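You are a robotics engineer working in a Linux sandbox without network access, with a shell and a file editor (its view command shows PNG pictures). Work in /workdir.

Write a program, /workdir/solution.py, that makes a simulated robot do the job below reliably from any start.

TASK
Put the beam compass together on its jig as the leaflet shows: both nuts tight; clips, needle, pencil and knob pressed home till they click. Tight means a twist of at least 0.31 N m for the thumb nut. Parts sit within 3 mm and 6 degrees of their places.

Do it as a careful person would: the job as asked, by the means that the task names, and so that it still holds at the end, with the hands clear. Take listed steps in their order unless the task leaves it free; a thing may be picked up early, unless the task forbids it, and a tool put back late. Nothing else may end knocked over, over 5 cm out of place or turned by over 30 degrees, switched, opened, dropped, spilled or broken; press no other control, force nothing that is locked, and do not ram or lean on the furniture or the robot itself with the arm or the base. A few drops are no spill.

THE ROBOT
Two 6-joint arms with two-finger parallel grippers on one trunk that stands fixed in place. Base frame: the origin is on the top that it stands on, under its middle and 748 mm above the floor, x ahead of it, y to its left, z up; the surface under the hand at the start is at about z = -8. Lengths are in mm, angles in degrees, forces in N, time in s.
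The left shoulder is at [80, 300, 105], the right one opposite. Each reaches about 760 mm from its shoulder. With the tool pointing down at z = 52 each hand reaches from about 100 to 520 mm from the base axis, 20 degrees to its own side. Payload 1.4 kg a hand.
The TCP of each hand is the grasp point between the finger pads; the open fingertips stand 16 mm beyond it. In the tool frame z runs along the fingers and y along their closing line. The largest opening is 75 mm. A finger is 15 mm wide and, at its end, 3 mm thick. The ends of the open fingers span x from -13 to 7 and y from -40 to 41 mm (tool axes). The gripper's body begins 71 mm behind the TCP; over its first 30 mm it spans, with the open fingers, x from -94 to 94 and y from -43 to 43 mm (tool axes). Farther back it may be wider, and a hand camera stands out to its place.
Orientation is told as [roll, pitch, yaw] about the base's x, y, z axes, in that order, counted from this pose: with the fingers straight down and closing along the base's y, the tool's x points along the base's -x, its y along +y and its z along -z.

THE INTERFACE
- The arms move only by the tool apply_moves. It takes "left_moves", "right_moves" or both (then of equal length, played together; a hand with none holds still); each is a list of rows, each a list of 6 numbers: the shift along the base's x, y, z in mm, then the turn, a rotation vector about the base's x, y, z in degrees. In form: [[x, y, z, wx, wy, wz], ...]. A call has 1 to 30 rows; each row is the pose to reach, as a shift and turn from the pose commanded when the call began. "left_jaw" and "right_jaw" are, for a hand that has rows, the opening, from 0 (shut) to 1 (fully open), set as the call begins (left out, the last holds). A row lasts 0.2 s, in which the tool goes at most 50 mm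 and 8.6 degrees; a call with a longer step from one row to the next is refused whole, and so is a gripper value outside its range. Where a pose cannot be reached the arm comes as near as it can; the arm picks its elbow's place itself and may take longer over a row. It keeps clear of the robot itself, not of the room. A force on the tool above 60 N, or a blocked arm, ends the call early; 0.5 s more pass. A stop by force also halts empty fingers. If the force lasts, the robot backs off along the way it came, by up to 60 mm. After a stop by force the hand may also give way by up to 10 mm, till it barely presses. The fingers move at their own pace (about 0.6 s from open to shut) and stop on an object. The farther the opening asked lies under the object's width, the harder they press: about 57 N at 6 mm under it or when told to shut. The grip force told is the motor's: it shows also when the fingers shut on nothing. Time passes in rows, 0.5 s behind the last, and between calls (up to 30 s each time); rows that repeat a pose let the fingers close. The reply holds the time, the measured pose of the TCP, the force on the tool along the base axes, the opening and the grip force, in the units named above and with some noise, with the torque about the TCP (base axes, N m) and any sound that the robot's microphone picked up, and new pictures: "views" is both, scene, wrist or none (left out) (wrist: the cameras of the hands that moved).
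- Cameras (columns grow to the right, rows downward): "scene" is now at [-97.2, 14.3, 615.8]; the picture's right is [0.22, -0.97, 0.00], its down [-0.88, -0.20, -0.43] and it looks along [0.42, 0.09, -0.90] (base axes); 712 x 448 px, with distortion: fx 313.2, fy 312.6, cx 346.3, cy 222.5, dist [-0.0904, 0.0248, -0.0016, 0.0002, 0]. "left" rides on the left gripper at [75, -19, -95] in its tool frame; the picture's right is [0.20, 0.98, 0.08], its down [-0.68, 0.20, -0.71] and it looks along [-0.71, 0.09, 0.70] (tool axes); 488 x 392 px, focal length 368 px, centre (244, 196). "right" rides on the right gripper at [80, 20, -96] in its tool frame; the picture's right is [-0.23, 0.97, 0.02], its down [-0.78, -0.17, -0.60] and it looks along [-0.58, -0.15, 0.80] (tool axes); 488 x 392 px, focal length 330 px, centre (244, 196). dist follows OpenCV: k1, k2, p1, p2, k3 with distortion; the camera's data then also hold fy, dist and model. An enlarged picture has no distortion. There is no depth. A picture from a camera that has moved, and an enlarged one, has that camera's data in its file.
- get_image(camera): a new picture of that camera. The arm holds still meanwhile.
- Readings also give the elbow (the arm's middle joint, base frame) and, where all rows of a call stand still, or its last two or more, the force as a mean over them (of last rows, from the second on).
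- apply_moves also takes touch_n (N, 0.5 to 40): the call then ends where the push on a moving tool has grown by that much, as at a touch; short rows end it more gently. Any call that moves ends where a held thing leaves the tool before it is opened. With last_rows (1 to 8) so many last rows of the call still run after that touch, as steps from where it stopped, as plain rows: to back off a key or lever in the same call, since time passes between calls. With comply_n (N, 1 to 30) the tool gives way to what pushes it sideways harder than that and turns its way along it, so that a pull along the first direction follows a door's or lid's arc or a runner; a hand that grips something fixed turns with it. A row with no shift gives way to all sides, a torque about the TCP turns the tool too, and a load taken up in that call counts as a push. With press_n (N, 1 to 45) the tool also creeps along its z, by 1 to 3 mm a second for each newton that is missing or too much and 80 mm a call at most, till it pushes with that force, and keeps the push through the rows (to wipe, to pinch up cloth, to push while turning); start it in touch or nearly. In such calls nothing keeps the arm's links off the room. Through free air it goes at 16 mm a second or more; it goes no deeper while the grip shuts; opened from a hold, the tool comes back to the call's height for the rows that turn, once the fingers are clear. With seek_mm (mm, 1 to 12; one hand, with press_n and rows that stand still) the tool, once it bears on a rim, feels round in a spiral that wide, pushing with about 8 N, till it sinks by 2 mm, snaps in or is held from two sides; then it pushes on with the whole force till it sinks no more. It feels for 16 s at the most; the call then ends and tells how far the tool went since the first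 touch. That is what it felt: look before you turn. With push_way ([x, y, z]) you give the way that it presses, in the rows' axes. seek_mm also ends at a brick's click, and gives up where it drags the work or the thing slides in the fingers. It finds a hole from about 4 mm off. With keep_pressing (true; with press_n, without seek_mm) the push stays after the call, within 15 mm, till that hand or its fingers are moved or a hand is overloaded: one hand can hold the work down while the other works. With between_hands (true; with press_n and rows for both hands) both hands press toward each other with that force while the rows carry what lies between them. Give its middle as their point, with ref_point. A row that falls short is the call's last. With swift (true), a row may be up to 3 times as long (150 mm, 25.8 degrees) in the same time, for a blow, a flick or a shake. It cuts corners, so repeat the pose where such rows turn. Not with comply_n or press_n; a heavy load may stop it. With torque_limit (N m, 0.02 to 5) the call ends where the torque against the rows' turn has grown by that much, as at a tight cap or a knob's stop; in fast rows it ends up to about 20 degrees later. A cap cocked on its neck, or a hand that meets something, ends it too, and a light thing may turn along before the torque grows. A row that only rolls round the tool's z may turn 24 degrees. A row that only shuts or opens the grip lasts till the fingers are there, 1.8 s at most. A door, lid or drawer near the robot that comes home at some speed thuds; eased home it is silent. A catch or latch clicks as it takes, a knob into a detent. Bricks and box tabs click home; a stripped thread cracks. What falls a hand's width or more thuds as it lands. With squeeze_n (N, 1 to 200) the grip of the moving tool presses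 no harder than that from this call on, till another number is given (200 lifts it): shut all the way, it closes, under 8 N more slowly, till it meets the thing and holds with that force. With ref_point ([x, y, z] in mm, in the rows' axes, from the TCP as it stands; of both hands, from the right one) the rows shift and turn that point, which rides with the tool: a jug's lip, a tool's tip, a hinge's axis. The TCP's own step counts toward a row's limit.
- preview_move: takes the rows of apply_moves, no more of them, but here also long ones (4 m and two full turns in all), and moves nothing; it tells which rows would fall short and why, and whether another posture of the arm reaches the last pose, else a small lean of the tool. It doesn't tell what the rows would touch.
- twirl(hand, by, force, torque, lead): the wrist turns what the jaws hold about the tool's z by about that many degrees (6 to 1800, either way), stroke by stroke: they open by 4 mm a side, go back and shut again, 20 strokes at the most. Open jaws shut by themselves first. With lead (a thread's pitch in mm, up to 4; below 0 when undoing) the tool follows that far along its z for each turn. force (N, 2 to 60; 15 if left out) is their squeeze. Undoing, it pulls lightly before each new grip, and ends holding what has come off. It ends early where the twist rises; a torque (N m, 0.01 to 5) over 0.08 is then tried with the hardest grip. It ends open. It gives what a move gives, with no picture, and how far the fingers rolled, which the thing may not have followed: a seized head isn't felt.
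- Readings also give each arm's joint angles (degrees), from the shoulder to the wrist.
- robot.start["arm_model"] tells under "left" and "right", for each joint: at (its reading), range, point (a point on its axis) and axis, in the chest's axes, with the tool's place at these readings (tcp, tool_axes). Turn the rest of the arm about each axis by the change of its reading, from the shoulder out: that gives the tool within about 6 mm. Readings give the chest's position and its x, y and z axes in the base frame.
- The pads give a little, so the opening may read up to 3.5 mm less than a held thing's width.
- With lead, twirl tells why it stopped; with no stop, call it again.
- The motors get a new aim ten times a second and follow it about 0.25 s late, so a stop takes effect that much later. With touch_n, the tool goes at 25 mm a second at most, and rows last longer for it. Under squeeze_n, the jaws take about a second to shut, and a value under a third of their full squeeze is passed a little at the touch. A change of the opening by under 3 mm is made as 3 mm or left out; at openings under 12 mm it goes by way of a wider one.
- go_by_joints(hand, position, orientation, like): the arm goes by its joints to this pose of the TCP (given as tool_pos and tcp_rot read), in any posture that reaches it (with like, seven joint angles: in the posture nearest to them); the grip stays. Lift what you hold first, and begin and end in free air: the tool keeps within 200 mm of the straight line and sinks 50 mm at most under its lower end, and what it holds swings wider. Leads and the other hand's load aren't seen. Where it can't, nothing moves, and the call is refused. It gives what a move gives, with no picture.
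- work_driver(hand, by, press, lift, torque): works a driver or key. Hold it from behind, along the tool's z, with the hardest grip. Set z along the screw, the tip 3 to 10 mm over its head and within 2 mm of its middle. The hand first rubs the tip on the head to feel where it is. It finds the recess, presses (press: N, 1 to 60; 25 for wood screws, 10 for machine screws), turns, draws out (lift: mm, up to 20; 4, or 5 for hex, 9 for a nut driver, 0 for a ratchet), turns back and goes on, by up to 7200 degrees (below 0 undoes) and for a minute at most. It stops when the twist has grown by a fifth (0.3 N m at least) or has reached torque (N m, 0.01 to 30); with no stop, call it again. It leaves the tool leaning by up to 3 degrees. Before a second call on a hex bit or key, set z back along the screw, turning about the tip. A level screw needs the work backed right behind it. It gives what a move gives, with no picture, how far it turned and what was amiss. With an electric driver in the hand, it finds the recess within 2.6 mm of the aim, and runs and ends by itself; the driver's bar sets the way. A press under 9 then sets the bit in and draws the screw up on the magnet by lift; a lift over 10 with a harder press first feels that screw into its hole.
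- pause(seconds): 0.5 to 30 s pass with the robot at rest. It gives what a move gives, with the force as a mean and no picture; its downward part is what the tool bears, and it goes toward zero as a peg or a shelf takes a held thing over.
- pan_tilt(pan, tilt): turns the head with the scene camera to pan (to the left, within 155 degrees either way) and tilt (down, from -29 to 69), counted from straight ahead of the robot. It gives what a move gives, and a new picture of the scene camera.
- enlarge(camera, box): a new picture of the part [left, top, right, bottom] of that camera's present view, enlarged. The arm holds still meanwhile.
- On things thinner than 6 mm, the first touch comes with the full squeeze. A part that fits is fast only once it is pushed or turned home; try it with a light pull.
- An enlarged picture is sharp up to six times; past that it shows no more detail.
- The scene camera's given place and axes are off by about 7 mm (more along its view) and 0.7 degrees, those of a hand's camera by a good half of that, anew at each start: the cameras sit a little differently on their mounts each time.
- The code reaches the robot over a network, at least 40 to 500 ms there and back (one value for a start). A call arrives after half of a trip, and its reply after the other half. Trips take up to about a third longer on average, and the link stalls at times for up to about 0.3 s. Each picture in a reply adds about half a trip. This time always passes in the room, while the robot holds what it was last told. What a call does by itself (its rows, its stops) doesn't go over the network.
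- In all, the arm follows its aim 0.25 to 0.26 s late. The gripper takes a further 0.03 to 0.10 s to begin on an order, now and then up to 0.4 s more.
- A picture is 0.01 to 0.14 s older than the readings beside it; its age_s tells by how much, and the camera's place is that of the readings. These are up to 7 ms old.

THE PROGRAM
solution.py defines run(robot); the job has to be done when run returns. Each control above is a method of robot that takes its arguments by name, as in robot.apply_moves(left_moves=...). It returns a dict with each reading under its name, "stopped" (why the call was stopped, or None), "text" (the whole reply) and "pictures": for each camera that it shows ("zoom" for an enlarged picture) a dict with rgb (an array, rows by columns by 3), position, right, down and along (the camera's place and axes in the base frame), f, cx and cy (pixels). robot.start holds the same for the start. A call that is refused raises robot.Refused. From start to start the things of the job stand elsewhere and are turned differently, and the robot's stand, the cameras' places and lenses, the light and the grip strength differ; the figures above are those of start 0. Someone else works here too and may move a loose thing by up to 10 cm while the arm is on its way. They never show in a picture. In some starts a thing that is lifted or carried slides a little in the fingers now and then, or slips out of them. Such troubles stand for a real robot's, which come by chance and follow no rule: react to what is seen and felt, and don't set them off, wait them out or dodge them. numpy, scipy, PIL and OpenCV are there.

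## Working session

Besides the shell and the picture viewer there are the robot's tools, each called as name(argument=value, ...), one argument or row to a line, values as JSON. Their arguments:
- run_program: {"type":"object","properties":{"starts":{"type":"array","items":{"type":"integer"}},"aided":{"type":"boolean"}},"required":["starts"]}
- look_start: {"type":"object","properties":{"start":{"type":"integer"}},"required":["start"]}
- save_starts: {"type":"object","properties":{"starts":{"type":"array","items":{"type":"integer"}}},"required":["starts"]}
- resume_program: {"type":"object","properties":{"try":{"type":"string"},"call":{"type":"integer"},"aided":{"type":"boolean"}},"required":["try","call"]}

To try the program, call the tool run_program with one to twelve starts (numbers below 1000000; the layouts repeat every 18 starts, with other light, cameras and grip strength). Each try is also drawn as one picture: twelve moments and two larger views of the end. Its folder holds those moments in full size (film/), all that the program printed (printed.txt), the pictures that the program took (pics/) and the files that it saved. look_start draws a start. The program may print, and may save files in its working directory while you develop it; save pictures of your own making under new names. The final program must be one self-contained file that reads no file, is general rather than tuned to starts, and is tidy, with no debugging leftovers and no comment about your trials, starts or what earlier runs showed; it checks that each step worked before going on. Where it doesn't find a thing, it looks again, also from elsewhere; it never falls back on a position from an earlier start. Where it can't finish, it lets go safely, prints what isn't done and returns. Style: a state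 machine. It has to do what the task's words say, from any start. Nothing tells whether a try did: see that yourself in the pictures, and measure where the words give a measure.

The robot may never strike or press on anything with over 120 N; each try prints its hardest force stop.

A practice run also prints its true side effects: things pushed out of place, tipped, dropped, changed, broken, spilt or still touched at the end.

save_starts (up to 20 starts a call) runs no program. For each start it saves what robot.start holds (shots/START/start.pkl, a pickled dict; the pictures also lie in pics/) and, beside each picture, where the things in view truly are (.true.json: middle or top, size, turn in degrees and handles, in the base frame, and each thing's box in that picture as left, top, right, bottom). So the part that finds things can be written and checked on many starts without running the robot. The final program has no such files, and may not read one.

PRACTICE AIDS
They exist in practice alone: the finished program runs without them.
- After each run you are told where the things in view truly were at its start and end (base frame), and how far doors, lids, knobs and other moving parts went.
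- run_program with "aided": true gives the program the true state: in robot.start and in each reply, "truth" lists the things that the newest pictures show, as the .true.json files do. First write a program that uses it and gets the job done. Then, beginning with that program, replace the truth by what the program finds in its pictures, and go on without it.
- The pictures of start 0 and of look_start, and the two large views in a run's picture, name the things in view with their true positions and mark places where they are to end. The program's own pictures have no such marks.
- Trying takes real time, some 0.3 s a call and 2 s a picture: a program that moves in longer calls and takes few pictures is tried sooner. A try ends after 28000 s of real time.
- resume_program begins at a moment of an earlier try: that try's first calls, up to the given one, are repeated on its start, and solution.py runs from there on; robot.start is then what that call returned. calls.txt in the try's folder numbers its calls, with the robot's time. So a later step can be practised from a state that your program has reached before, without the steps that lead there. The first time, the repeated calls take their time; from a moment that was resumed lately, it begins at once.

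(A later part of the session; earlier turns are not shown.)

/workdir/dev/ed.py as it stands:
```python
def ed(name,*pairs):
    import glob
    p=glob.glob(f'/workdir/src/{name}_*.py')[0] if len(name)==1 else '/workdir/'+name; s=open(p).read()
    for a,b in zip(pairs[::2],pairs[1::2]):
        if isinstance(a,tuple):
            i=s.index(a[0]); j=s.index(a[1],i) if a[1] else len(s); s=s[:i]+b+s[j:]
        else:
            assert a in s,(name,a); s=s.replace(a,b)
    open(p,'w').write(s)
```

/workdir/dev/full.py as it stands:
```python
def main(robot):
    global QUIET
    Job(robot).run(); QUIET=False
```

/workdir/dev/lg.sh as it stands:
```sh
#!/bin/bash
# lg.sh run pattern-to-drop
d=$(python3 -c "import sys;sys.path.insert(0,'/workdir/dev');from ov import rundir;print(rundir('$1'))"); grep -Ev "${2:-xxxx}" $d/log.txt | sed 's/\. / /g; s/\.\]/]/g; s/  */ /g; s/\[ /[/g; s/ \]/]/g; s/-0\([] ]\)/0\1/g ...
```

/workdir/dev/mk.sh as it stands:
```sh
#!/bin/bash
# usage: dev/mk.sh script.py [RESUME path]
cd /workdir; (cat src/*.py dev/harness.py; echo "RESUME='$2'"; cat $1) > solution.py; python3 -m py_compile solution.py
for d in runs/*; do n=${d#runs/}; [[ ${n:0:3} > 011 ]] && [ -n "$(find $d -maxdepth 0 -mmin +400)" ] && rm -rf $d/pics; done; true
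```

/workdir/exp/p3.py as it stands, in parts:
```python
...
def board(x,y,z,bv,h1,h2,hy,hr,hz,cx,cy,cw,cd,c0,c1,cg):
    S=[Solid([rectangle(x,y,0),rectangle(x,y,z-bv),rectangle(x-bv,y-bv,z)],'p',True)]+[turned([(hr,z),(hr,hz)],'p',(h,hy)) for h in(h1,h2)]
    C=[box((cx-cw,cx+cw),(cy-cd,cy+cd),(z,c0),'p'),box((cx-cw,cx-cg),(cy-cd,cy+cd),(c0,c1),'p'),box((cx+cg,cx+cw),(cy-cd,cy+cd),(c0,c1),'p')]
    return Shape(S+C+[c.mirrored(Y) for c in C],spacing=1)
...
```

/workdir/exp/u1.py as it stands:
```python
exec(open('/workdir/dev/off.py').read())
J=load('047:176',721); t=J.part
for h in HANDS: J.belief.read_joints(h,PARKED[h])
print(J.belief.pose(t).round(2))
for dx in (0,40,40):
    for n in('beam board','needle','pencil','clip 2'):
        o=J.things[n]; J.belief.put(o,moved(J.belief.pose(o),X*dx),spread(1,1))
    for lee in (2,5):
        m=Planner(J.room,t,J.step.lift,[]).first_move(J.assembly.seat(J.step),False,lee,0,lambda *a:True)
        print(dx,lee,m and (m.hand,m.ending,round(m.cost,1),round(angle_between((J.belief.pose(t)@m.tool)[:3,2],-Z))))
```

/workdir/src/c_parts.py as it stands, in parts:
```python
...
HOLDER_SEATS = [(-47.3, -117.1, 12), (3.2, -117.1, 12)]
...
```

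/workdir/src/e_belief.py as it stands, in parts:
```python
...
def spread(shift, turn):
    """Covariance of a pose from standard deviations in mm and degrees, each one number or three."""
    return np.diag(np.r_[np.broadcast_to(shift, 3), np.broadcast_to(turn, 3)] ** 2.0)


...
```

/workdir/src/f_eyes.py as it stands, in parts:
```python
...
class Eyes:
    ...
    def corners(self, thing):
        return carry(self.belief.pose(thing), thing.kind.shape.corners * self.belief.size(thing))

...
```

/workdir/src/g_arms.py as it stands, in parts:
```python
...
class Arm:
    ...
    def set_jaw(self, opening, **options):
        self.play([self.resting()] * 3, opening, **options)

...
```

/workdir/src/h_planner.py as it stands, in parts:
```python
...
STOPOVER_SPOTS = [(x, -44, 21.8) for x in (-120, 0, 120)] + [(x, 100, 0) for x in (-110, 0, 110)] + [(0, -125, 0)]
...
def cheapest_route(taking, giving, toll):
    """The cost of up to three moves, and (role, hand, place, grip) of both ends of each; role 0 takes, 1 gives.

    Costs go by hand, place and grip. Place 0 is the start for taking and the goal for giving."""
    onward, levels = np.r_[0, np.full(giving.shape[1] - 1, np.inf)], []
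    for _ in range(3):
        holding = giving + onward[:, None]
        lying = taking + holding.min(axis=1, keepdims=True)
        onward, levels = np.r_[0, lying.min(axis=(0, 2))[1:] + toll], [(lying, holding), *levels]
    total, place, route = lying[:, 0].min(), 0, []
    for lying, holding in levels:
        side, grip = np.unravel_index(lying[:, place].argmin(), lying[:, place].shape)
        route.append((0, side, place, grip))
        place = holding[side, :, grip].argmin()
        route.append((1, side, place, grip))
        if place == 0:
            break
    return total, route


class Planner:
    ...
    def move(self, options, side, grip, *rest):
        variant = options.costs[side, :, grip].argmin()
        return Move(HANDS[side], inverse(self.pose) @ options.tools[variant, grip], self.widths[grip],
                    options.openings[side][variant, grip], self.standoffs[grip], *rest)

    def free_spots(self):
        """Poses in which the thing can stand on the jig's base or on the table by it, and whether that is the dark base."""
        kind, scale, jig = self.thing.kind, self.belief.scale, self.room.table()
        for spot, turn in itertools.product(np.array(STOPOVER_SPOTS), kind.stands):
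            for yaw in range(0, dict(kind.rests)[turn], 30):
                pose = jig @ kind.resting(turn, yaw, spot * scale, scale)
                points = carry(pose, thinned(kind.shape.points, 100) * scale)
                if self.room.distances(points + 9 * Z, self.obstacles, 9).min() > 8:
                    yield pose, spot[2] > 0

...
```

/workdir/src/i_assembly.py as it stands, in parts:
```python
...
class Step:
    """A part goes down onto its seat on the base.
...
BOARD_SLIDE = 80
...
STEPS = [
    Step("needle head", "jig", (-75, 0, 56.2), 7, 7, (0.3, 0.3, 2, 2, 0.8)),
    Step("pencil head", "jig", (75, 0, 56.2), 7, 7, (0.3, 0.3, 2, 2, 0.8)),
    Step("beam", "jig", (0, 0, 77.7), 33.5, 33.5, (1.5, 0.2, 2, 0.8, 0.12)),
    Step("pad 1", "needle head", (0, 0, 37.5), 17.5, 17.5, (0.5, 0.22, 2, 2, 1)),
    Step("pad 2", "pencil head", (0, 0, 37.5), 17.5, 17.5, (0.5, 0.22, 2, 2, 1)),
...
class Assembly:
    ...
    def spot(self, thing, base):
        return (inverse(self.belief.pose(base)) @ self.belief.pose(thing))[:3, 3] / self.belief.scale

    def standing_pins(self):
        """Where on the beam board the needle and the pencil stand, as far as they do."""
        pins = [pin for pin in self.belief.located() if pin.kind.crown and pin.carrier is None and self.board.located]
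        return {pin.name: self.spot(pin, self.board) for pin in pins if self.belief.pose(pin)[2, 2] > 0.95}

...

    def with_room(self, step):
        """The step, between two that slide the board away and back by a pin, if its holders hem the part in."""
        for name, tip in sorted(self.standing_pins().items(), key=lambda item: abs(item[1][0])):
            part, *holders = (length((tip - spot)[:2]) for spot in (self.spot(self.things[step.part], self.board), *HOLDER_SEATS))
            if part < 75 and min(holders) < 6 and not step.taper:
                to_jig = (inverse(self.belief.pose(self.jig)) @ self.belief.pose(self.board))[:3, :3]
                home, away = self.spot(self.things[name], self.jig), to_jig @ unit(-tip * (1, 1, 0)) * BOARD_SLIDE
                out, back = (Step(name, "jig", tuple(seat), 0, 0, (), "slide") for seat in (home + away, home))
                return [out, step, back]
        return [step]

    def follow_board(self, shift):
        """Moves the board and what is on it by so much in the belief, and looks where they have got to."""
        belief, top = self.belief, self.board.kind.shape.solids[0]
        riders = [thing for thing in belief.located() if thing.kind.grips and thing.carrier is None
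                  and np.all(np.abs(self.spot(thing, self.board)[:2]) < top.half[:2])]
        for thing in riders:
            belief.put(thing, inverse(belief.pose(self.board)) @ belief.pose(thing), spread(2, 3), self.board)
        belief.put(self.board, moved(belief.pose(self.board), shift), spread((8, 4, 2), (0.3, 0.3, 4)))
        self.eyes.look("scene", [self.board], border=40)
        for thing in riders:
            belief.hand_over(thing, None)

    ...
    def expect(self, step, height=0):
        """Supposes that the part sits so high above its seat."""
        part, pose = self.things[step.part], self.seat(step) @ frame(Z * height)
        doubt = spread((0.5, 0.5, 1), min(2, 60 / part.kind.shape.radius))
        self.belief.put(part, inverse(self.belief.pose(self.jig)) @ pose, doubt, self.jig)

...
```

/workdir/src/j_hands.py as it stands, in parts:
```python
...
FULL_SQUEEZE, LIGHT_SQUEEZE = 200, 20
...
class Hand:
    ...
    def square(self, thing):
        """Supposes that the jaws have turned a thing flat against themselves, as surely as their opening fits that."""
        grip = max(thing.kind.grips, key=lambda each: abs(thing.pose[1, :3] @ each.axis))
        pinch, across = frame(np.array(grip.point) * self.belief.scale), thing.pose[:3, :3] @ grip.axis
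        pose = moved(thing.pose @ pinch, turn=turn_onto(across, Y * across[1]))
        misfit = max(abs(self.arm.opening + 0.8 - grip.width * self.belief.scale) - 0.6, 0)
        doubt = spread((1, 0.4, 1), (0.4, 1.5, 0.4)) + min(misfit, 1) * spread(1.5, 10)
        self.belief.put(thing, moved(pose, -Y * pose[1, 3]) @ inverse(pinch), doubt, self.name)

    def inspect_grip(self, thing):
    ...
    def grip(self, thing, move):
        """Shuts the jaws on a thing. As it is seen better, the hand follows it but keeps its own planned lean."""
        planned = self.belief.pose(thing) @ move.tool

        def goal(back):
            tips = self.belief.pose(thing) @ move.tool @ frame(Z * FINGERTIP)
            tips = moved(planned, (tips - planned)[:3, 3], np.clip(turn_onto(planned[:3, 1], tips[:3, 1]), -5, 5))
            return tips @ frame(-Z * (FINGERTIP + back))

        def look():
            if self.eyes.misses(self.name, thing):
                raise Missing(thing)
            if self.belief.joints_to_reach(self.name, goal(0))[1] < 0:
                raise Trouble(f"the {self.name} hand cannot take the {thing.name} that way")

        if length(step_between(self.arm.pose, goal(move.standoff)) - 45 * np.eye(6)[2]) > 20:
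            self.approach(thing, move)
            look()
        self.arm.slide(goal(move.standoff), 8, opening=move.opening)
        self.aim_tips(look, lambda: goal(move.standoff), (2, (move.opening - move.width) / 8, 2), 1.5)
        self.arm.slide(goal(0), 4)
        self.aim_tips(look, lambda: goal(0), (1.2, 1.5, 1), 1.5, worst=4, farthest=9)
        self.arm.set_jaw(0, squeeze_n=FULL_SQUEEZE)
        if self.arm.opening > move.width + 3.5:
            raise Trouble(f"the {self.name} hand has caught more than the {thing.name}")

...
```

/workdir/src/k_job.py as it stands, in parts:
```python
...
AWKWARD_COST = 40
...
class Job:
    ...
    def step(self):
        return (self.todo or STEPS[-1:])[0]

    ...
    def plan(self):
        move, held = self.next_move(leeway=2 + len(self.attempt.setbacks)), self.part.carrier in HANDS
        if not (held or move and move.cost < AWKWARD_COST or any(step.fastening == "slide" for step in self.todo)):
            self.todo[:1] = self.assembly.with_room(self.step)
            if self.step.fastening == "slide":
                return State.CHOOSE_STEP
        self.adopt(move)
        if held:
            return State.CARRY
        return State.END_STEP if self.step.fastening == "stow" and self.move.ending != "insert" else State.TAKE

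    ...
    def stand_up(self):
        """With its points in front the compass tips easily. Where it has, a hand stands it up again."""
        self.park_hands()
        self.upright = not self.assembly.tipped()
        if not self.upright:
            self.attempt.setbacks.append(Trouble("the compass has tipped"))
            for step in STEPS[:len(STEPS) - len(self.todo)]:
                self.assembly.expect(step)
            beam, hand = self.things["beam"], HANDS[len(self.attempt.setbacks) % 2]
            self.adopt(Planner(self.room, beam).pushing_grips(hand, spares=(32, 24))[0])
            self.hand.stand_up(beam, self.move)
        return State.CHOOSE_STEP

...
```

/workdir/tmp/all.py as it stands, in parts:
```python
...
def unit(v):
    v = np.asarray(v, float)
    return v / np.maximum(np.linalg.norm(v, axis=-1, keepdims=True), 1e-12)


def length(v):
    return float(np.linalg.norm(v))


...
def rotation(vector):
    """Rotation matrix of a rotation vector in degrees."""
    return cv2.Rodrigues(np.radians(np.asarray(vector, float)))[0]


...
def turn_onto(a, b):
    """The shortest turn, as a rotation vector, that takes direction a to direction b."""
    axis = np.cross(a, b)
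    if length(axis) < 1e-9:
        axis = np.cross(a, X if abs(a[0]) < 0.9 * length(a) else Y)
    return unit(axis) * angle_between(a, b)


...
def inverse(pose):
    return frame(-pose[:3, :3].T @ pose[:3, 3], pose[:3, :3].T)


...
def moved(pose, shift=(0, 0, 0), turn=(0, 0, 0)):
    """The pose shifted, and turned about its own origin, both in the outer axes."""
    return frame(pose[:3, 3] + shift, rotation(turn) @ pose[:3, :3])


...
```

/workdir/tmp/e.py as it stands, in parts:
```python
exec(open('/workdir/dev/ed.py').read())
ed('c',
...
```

```bash
cd /workdir && python3 - <<'E'
exec(open('/workdir/dev/ed.py').read())
ed('j','''1.5, worst=4, farthest=9)
        self.arm.set_jaw(0, squeeze_n=FULL_SQUEEZE)
        if self.arm.opening > move.width + 3.5:
''','''1.5, worst=4 if thing.carrier else 6.5, farthest=9)
        self.arm.set_jaw(0, squeeze_n=FULL_SQUEEZE)
        askew = np.ptp(self.eyes.corners(thing) @ self.arm.pose[:3, 1]) * (thing.kind.stubby and thing.kind.flat)
        if self.arm.opening > max(move.width + 3.5, askew):
''','''        doubt = spread((1, 0.4, 1), (0.4, 1.5, 0.4)) + min(misfit, 1) * spread(1.5, 10)
''','''        doubt = spread((1, 0.4, 1), (0.4, 1.5, 0.4)) + min(misfit, 1) * spread(1.5, 10)
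        pose = moved(thing.pose @ pinch, turn=turn_onto(across, Y * across[1]) * (misfit < 3))
''','''        pose = moved(thing.pose @ pinch, turn=turn_onto(across, Y * across[1]))
''','')
ed('i',('    def with_room','    def follow_board'),'''    def with_room(self, todo):
        """If the board's holders hem the next part in, adds steps that slide it away by a pin, and back before the pins go."""
        part, first_pin = self.spot(self.things[todo[0].part], self.board), np.argmax([step.taper for step in todo])
        for name, tip in sorted(self.standing_pins().items(), key=lambda item: abs(item[1][0])):
            to_part, *to_holders = (length((tip - spot)[:2]) for spot in (part, *HOLDER_SEATS))
            if to_part < 75 and min(to_holders) < 6 and first_pin:
                to_jig = (inverse(self.belief.pose(self.jig)) @ self.belief.pose(self.board))[:3, :3]
                home, away = self.spot(self.things[name], self.jig), to_jig @ unit(-tip * (1, 1, 0)) * BOARD_SLIDE
                out, back = (Step(name, "jig", tuple(seat), 0, 0, (), "slide") for seat in (home + away, home))
                return [out, *todo[:first_pin], back, *todo[first_pin:]]
        return todo

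''')
ed('k','''        if not (held or move and move.cost < AWKWARD_COST or any(step.fastening == "slide" for step in self.todo)):
            self.todo[:1] = self.assembly.with_room(self.step)
''','''        easy = held or move and move.cost < AWKWARD_COST
        if self.assembly.board.located and not (easy or any(step.fastening == "slide" for step in self.todo)):
            self.todo = self.assembly.with_room(self.todo)
''','''            for step in STEPS[:len(STEPS) - len(self.todo)]:
                self.assembly.expect(step)
''','''            for step in (each for each in STEPS if each not in self.todo):
                self.assembly.expect(step)
''')
E
cat exp/why.py | cut -c1-240; python3 exp/why.py 047:176@721 | head -30 | cut -c1-200; cat dev/res.py
```

```text
exec(open('/workdir/dev/off.py').read())
def why(J):
    B=J.belief; t=J.part; s=J.step; P=Planner(J.room,t,s.lift,J.attempt.shunned)
    if t.carrier in HANDS: P.add_present_grip()
    O=P.options(P.pose@P.twins); G=P.options(J.assembly.seat(s)@P.twins); print(t.name,t.carrier,carry(inverse(J.room.table()),J.eyes.corners(t))[:,2].min().round(1),B.pose(t)[:3,3].round(),'up',B.pose(t)[2,:3].round(2))
    for side,h in enumerate(HANDS):
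      for nm,Q in(('at',O),('goal',G)):
        o=[]
        for i in np.argsort(Q.costs[side].ravel())[:5*len(P.twins):len(P.twins)]:
            v,g=np.unravel_index(i,Q.costs[side].shape)
            if Q.costs[side,v,g]<np.inf:
                q=B.joints_to_reach(h,Q.tools[v,g])[0]; pr=J.room.hand_probes(h,P.widths[g]+8); gs=[J.room.gaps(h,q,pr,[ob],5)[0] for ob in P.obstacles]; k=np.argmin(gs); nmz=[x.name for x in J.things.values() if x.kind.shape is P.obstacles
                o.append(f"{Q.costs[side,v,g]:.0f}/{angle_between(Q.tools[v,g][:3,2],-Z):.0f}d/{gs[k]:.0f}{(nmz or ['fix'])[0][:8]}")
        print('  ',h,nm,*o)
for a in sys.argv[1:]:
    r,c=a.split('@'); c=int(c) if c else max(int(f[:-4]) for f in os.listdir(rundir(r)+'/ck')); print(a,end=' '); why(load(r,c))
047:176@721 clip 1 None 0.2 [ 175. -251.   13.] up [ 0.01  0.01 -1.  ]
   left at 18/53d/-29knob
   left goal 0/0d/-1beam 0/0d/-2nut 1 0/7d/-1beam 0/8d/2nut 1 0/7d/-4nut 1
   right at 1/30d/-12beam boa 2/22d/-14needle 2/37d/-10beam boa 2/30d/0pencil 2/38d/1jig
   right goal 1/15d/9nut 1 1/22d/6nut 1 1/30d/2nut 1 2/15d/-2beam 2/22d/-2beam
def main(robot):
    global QUIET
    J=restore(RESUME,robot); J.todo=[Step(s.part,s.base,s.seat,52,52,(.7,.7,1.5,1.5,90),"stow",18.8) for s in J.todo[:-12]]+STEPS[max(12-len(J.todo),0):]; J.run(); QUIET=False
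```

```bash
cd /workdir && grep -n "^class Kind" -A28 src/c_parts.py src/b_shapes.py | cut -d- -f3- | cut -c1-170; grep -n "def head_kind" -A6 src/c_parts.py | cut -c1-170; python3 - <<'E'
exec(open('/workdir/dev/ed.py').read())
ed('h','''        for spot, turn in itertools.product(np.array(STOPOVER_SPOTS), kind.stands):
            for yaw in range(0, dict(kind.rests)[turn], 30):
''','''        ups = (self.pose @ self.twins)[:, 2, :3] * kind.stubby
        rests = [(turn, span) for turn, span in kind.rests if turn in kind.stands or max(ups @ rotation(turn)[2]) > 0.9]
        for spot, (turn, span) in itertools.product(np.array(STOPOVER_SPOTS), rests):
            for yaw in range(0, span, 30):
''','up to three moves','up to four moves','''    for _ in range(3):
        holding''','''    for _ in range(4):
        holding''')
ed('dev/res.py','''J.todo=[Step(s.part,s.base,s.seat,52,52,(.7,.7,1.5,1.5,90),"stow",18.8) for s in J.todo[:-12]]+STEPS[max(12-len(J.todo),0):]''','''J.todo=[s if s.fastening in('stow','slide') else next(t for t in STEPS if t.part==s.part) for s in J.todo]''')
E
python3 exp/u1.py
```

```text
src/c_parts.py:95:class Kind:
    """What is known of a sort of thing.

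    rests: (turn, span) for each way in which it can lie, the span being the yaw after which it looks the same.
    twins: turns about its middle that leave it looking the same; a round thing also may spin about its z.
    stands: the turns in which it may be set down.
    crown: the piece that still shows when it stands in a holder.
    fittings: what stands on a board, drawn generously where its place varies.
    flat: its grips are on flat faces. stubby: it is about as long as wide, so that the jaws may close on it askew.
    """
    shape: Shape
    rests: list
    grips: list = field(default_factory=list)
    twins: list = field(default_factory=list)
    stands: tuple = (UPRIGHT,)
    crown: Shape = None
    fittings: Shape = None
    round: bool = False
    flat: bool = False
    stubby: bool = False
    scaled: bool = True

    def leanings(self):
        """The rests, and each of them propped up on one side."""
        tilt, rests = min(18, 450 / self.shape.radius), list(self.rests)
        for turn, span in self.rests:
            axes = {1: [X], 180: [X, Y], 360: [X, Y, -X, -Y]}[span] if self.grips else []
            rests += [(rotation_vector(rotation(axis * tilt) @ rotation(turn)), 360) for axis in axes]
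        return rests
150:def head_kind(paint):
151-    grips = [Grip((0, 0, 42), rotation(Z * yaw) @ Y, 17.8, 12) for yaw in range(-60, 61, 15)]
152-    grips += [Grip((0, 0, 42), X, 16.6, 12), Grip((0, 0, 15), X, 24, 6)]
153-    rests = [(UPRIGHT, 360), ((0, 90, 0), 360), ((0, -90, 0), 360), ((-92, 0, 0), 360), ((140, 0, 0), 360)]
154-    return Kind(head_shape(paint), rests, grips)
155-
156-
[[   0.95    0.3     0.01  175.23]
 [   0.3    -0.95   -0.   -251.16]
 [   0.01    0.01   -1.     12.64]
 [   0.      0.      0.      1.  ]]
0 2 ('right', 'set_down', np.float64(61.5), 23)
0 5 ('right', 'set_down', np.float64(61.5), 23)
40 2 ('right', 'set_down', np.float64(58.0), 30)
40 5 ('right', 'set_down', np.float64(58.0), 30)
40 2 ('right', 'set_down', np.float64(58.0), 30)
40 5 ('right', 'set_down', np.float64(58.0), 30)
```

```bash
cd /workdir && grep "CHECKPOINT choose_step clip 1" runs/047_start171/log.txt | head -2; N=$(grep -m1 "CHECKPOINT choose_step clip 1" runs/047_start171/log.txt | cut -d' ' -f1); dev/mk.sh dev/res.py /workdir/runs/047_start171/ck/$N.pkl
```

```text
704 994s CHECKPOINT choose_step clip 1 cpu 80
726 1030s CHECKPOINT choose_step clip 1 cpu 91
```

resume_program(
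  try="047_start171",
  call=704,
  aided=true,
)

```text
start 171: the program ran to its end; ended at 1741 s after 568 calls; force stops 0; side effects: none; picture: runs/048_start171/film.png
truly, at the start (base frame, mm): needle head middle [479.0, 407.0, 21.0], turned -134.0 degrees; pencil head middle [511.0, 609.0, 30.0], turned 129.0 degrees; compass beam middle [313.0, 2.0, 19.0], turned 169.0 degrees; pressure pad middle [409.0, 629.0, 16.0], turned -103.0 degrees; pressure pad middle [393.0, 559.0, 16.0], turned -103.0 degrees; thumb nut middle [325.0, 631.0, 11.0], turned 23.0 degrees; end clip middle [323.0, 38.0, 10.0], turned 132.0 degrees; thumb nut middle [335.0, 520.0, 2.0], turned -40.0 degrees; end clip middle [396.0, 47.0, 10.0], turned 36.0 degrees; compass needle middle [236.0, 115.0, 58.0], turned -154.0 degrees; holder pencil middle [213.0, 65.0, 63.0], turned 43.0 degrees; wooden knob middle [412.0, 205.0, 7.0], turned -157.0 degrees; white t-shirt middle [294.0, -238.0, 34.0], its own corners (two of the hem, then the upper outer ends) [[307.0, -178.0, 1.0], [298.0, -240.0, 1.0], [194.0, -257.0, 1.0], [380.0, -207.0, 1.0]], the middle of its top edge [272.0, -326.0, 3.0], 19% lying open; laundry tray middle [289.0, -236.0, 25.0], turned -102.0 degrees; head board middle [407.0, 592.0, 4.0], turned -103.0 degrees; compass jig middle [344.0, 324.0, 37.0], turned -102.0 degrees
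truly, at the end (base frame, mm): needle head middle [360.0, 394.0, 74.0], turned -103.0 degrees; pencil head middle [332.0, 255.0, 74.0], turned -102.0 degrees; compass beam middle [358.0, 321.0, 76.0], turned -102.0 degrees; pressure pad middle [372.0, 391.0, 87.0], turned -104.0 degrees; pressure pad middle [344.0, 253.0, 87.0], turned -105.0 degrees; thumb nut middle [373.0, 391.0, 98.0], turned -63.0 degrees; end clip middle [380.0, 425.0, 80.0], turned -101.0 degrees; thumb nut middle [344.0, 253.0, 98.0], turned -171.0 degrees; end clip middle [337.0, 218.0, 80.0], turned 79.0 degrees; compass needle middle [345.0, 397.0, 70.0], turned -141.0 degrees; holder pencil middle [317.0, 259.0, 75.0], turned 90.0 degrees; wooden knob middle [345.0, 397.0, 124.0], turned -164.0 degrees; compass jig middle [344.0, 324.0, 37.0], turned -102.0 degrees; white t-shirt middle [294.0, -238.0, 34.0], its own corners (two of the hem, then the upper outer ends) [[307.0, -178.0, 1.0], [298.0, -240.0, 1.0], [194.0, -257.0, 1.0], [380.0, -207.0, 1.0]], the middle of its top edge [272.0, -326.0, 3.0], 19% lying open; laundry tray middle [289.0, -236.0, 25.0], turned -102.0 degrees; head board middle [407.0, 592.0, 4.0], turned -103.0 degrees
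TAKE: the clip 1 is not where it should be
The compass is assembled.
```

```bash
cd /workdir && dev/lg.sh 048:171 'nudge|see |miss|exam| wind| dip| aim|CHECKPOINT (c|i|t|s)|FINAL|PLACE' 100 | cut -d' ' -f1,3- | awk '/push/{n++; l[n]=$0; next} {if(n){print l[1]; print l[2]; if(n>6){print l[n-5];print l[n-4]}; print l[n-1]; print l[n]; n=0}; print}' | grep -v "PLAN.*open 0\|VERIFY" | head -80; dev/mk.sh dev/full.py; cp -r src bak/src_049
```

```text
712 PLAN clip 1 left set_down cost 21.8 open 39 lean 40/38 cpu 5.4
714 PLAN clip 1 left set_down cost 21.1 open 39 lean 40/38 cpu 3.8
721 TROUBLE take the clip 1 is not where it should be
721 CHECKPOINT recover clip 1 cpu 11
727 tipped [0 0 0.1 -1.3 0.1 0]
728 tipped [0.2 -0.2 0.3 -1.1 -0.2 0]
743 PLAN clip 1 left set_down cost 17.5 open 39 lean 30/45 cpu 5.5
745 PLAN clip 1 left set_down cost 19.1 open 35 lean 30/45 cpu 5.0
779 PLAN clip 1 left insert cost 0.8 open 35 lean 1/0 cpu 0.8
781 PLAN clip 1 left insert cost 0.8 open 35 lean 1/0 cpu 0.1
805 INSERT clip 1 [-0.2 -0.3 3.6 -2.5 0.3 -0.5]
811 CHECKPOINT brace clip 1 cpu 28
821 PLAN clip 1 left insert cost 14.6 open 26 lean 14/0 cpu 0.5
821 CHECKPOINT press clip 1 cpu 28
834 push l [0 0 -13] F [1 0 11] [-0.1 0.1 0] d [-0.4 0 -1.2 0 0.2 0] False
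835 push r [0 0 -6] F [1 1 4] [0.1 0 0] d [-0.4 -0.9 -2 -0.4 0.1 0] False
835 push r [0 0 -6] F [1 1 4] [0.1 0 0] d [-0.4 -0.9 -2 -0.4 0.1 0] False
836 push l [0 0 -15] F [-3 0 12] [0.1 0 0] d [0 0 -0.4 0 0.1 0] False
837 CALL apply_moves {'swift': False} heard: snap
837 push r [0 0 -9] F [3 5 10] [0.1 0 0] d [-0.2 -0.4 -2 -0.2 0.1 0] True
838 push r [0 0 0] F [2 1 3] [0 0.1 0] d [0.2 1 2.1 0.4 -0.2 0.1] True
838 push r [0 0 0] F [2 1 3] [0 0.1 0] d [0.2 1 2.1 0.4 -0.2 0.1] True
839 push l [0 0 0] F [1 0 3] [-0.2 0.1 0] d [0.3 0 1.1 0 -0.2 0] True
843 PLAN clip 1 right insert cost 7.2 open 35 lean 38/0 cpu 0.6
849 tipped [0.1 0 0.1 -1.3 0.1 0]
850 tipped [0.2 -0.2 0.4 -0.5 0 0]
858 PLAN clip 2 left set_down cost 17.7 open 39 lean 31/45 cpu 5.0
860 PLAN clip 2 left set_down cost 17.5 open 39 lean 31/45 cpu 3.3
893 PLAN clip 2 left insert cost 1.0 open 35 lean 0/0 cpu 1.0
895 PLAN clip 2 left insert cost 1.0 open 35 lean 0/0 cpu 0.1
922 CALL apply_moves {'swift': False} heard: snap
923 INSERT clip 2 [0.4 -0.4 0.6 -2.2 -2 0.5]
936 PLAN needle left insert cost 3.6 open 31 lean 30/30 cpu 1.0
938 PLAN needle left insert cost 3.6 open 31 lean 30/30 cpu 0.8
962 INSERT needle [0.2 -0.3 25.1 -2 -1.4 0]
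968 CHECKPOINT brace needle cpu 46
970 preview right hand would fall short: row 8, 9, 10 (row 8: the arm would meet the other arm
971 preview right hand would fall short: row 8, 9, 10 (row 8: the arm would meet the other arm
995 PLAN needle right insert cost 6.9 open 35 lean 38/0 cpu 1.1
995 CHECKPOINT press needle cpu 47
1006 push r [3 6 -13] F [-4 -8 11] [0.1 0.1 0.1] d [0.4 -0.6 -3.3 -0.4 0 -0.1] False
1007 push l [0 0 -6] F [3 0 4] [-0.1 -0.1 0] d [-0.7 0.9 -1 0.3 0.3 0] False
1009 push l [0 0 -9] F [0 -1 8] [-0.1 0 -0.1] d [-0.5 0 -0.9 0 0.2 0] False
1010 push r [5 7 -16] F [-6 -8 14] [0 0.2 0.1] d [0 -0.1 -0.5 0 0 0] False
1011 CALL apply_moves {'swift': False} heard: snap
1011 push l [0 0 -12] F [-1 0 10] [-0.2 -0.1 -0.1] d [-0.7 -0.4 -1.3 -0.1 0.2 0] True
1012 push l [0 0 0] F [-1 -1 1] [0 0.1 0] d [1.4 -0.2 1 -0.1 -0.4 0] True
1012 push l [0 0 0] F [-1 -1 1] [0 0.1 0] d [1.4 -0.2 1 -0.1 -0.4 0] True
1013 push r [0 0 0] F [4 6 6] [0 0 0] d [-0.3 0.6 3.5 0.4 -0.1 0.1] True
1017 PLAN needle left insert cost 1.7 open 31 lean 8/0 cpu 0.8
1023 tipped [0.1 -0.2 0.2 -0.6 0.2 0]
1024 tipped [0.1 -0.2 0.6 0.2 0.1 0]
1032 PLAN pencil left insert cost 3.6 open 31 lean 30/30 cpu 0.8
1034 PLAN pencil left insert cost 3.6 open 31 lean 30/30 cpu 0.7
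1064 INSERT pencil [0.3 -0.5 26 -1.8 -0.3 0]
1070 CHECKPOINT brace pencil cpu 52
1081 PLAN pencil left insert cost 0.9 open 35 lean 0/0 cpu 0.6
1081 CHECKPOINT press pencil cpu 52
1082 preview right hand would fall short: row 7 (row 7: the arm can't take that pose from this
1097 push l [1 -4 -13] F [1 3 13] [0 0.1 -0.1] d [0.7 -1 -1.2 -0.2 0 0] False
1098 push r [0 0 -6] F [0 0 5] [0 -0.1 0] d [-1 -0.3 -2 -0.2 0.3 0.2] False
1100 push r [0 0 -9] F [-2 -5 6] [0 -0.2 0] d [-0.4 -0.4 -1.9 -0.3 0.2 0.1] False
1101 push l [3 -5 -16] F [-1 4 14] [0 0.1 0] d [0.2 -0.2 -0.2 -0.1 -0.1 0] False
1102 CALL apply_moves {'swift': False} heard: snap
1102 push r [0 0 -12] F [1 5 14] [0 -0.1 0] d [-0.7 -1.3 -3.3 -0.3 0 0.1] True
1103 push r [0 0 0] F [0 7 5] [-0.2 0.1 0] d [1.2 1.7 5.4 0.9 -0.5 -0.2] True
1103 push r [0 0 0] F [0 7 5] [-0.2 0.1 0] d [1.2 1.7 5.4 0.9 -0.5 -0.2] True
1104 push l [0 0 0] F [1 2 4] [0 0 0] d [0.1 0.2 1.5 0.2 -0.2 0] True
1108 PLAN pencil right insert cost 19.8 open 24 lean 52/0 cpu 0.7
1114 tipped [-0.3 0.1 0 -0.4 0.2 0]
1115 tipped [0 0.1 0.2 -0.5 0.1 0]
1125 PLAN knob left insert cost 17.5 open 43 lean 18/75 cpu 7.5
1129 PLAN knob left insert cost 15.3 open 43 lean 10/75 cpu 4.4
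1159 PLAN knob left insert cost 6.7 open 43 lean 39/38 cpu 0.9
1161 PLAN knob left insert cost 6.3 open 43 lean 39/38 cpu 0.3
1191 INSERT knob [0.1 0 3.3 -1.9 -1.7 0]
1195 CHECKPOINT brace knob cpu 71
1197 preview right hand would fall short: row 8, 9, 10 (row 8: the arm would meet the other ar
1198 preview right hand would fall short: row 8, 9, 10 (row 8: the arm would meet the other ar
1223 PLAN knob right insert cost 6.9 open 35 lean 38/0 cpu 0.9
```

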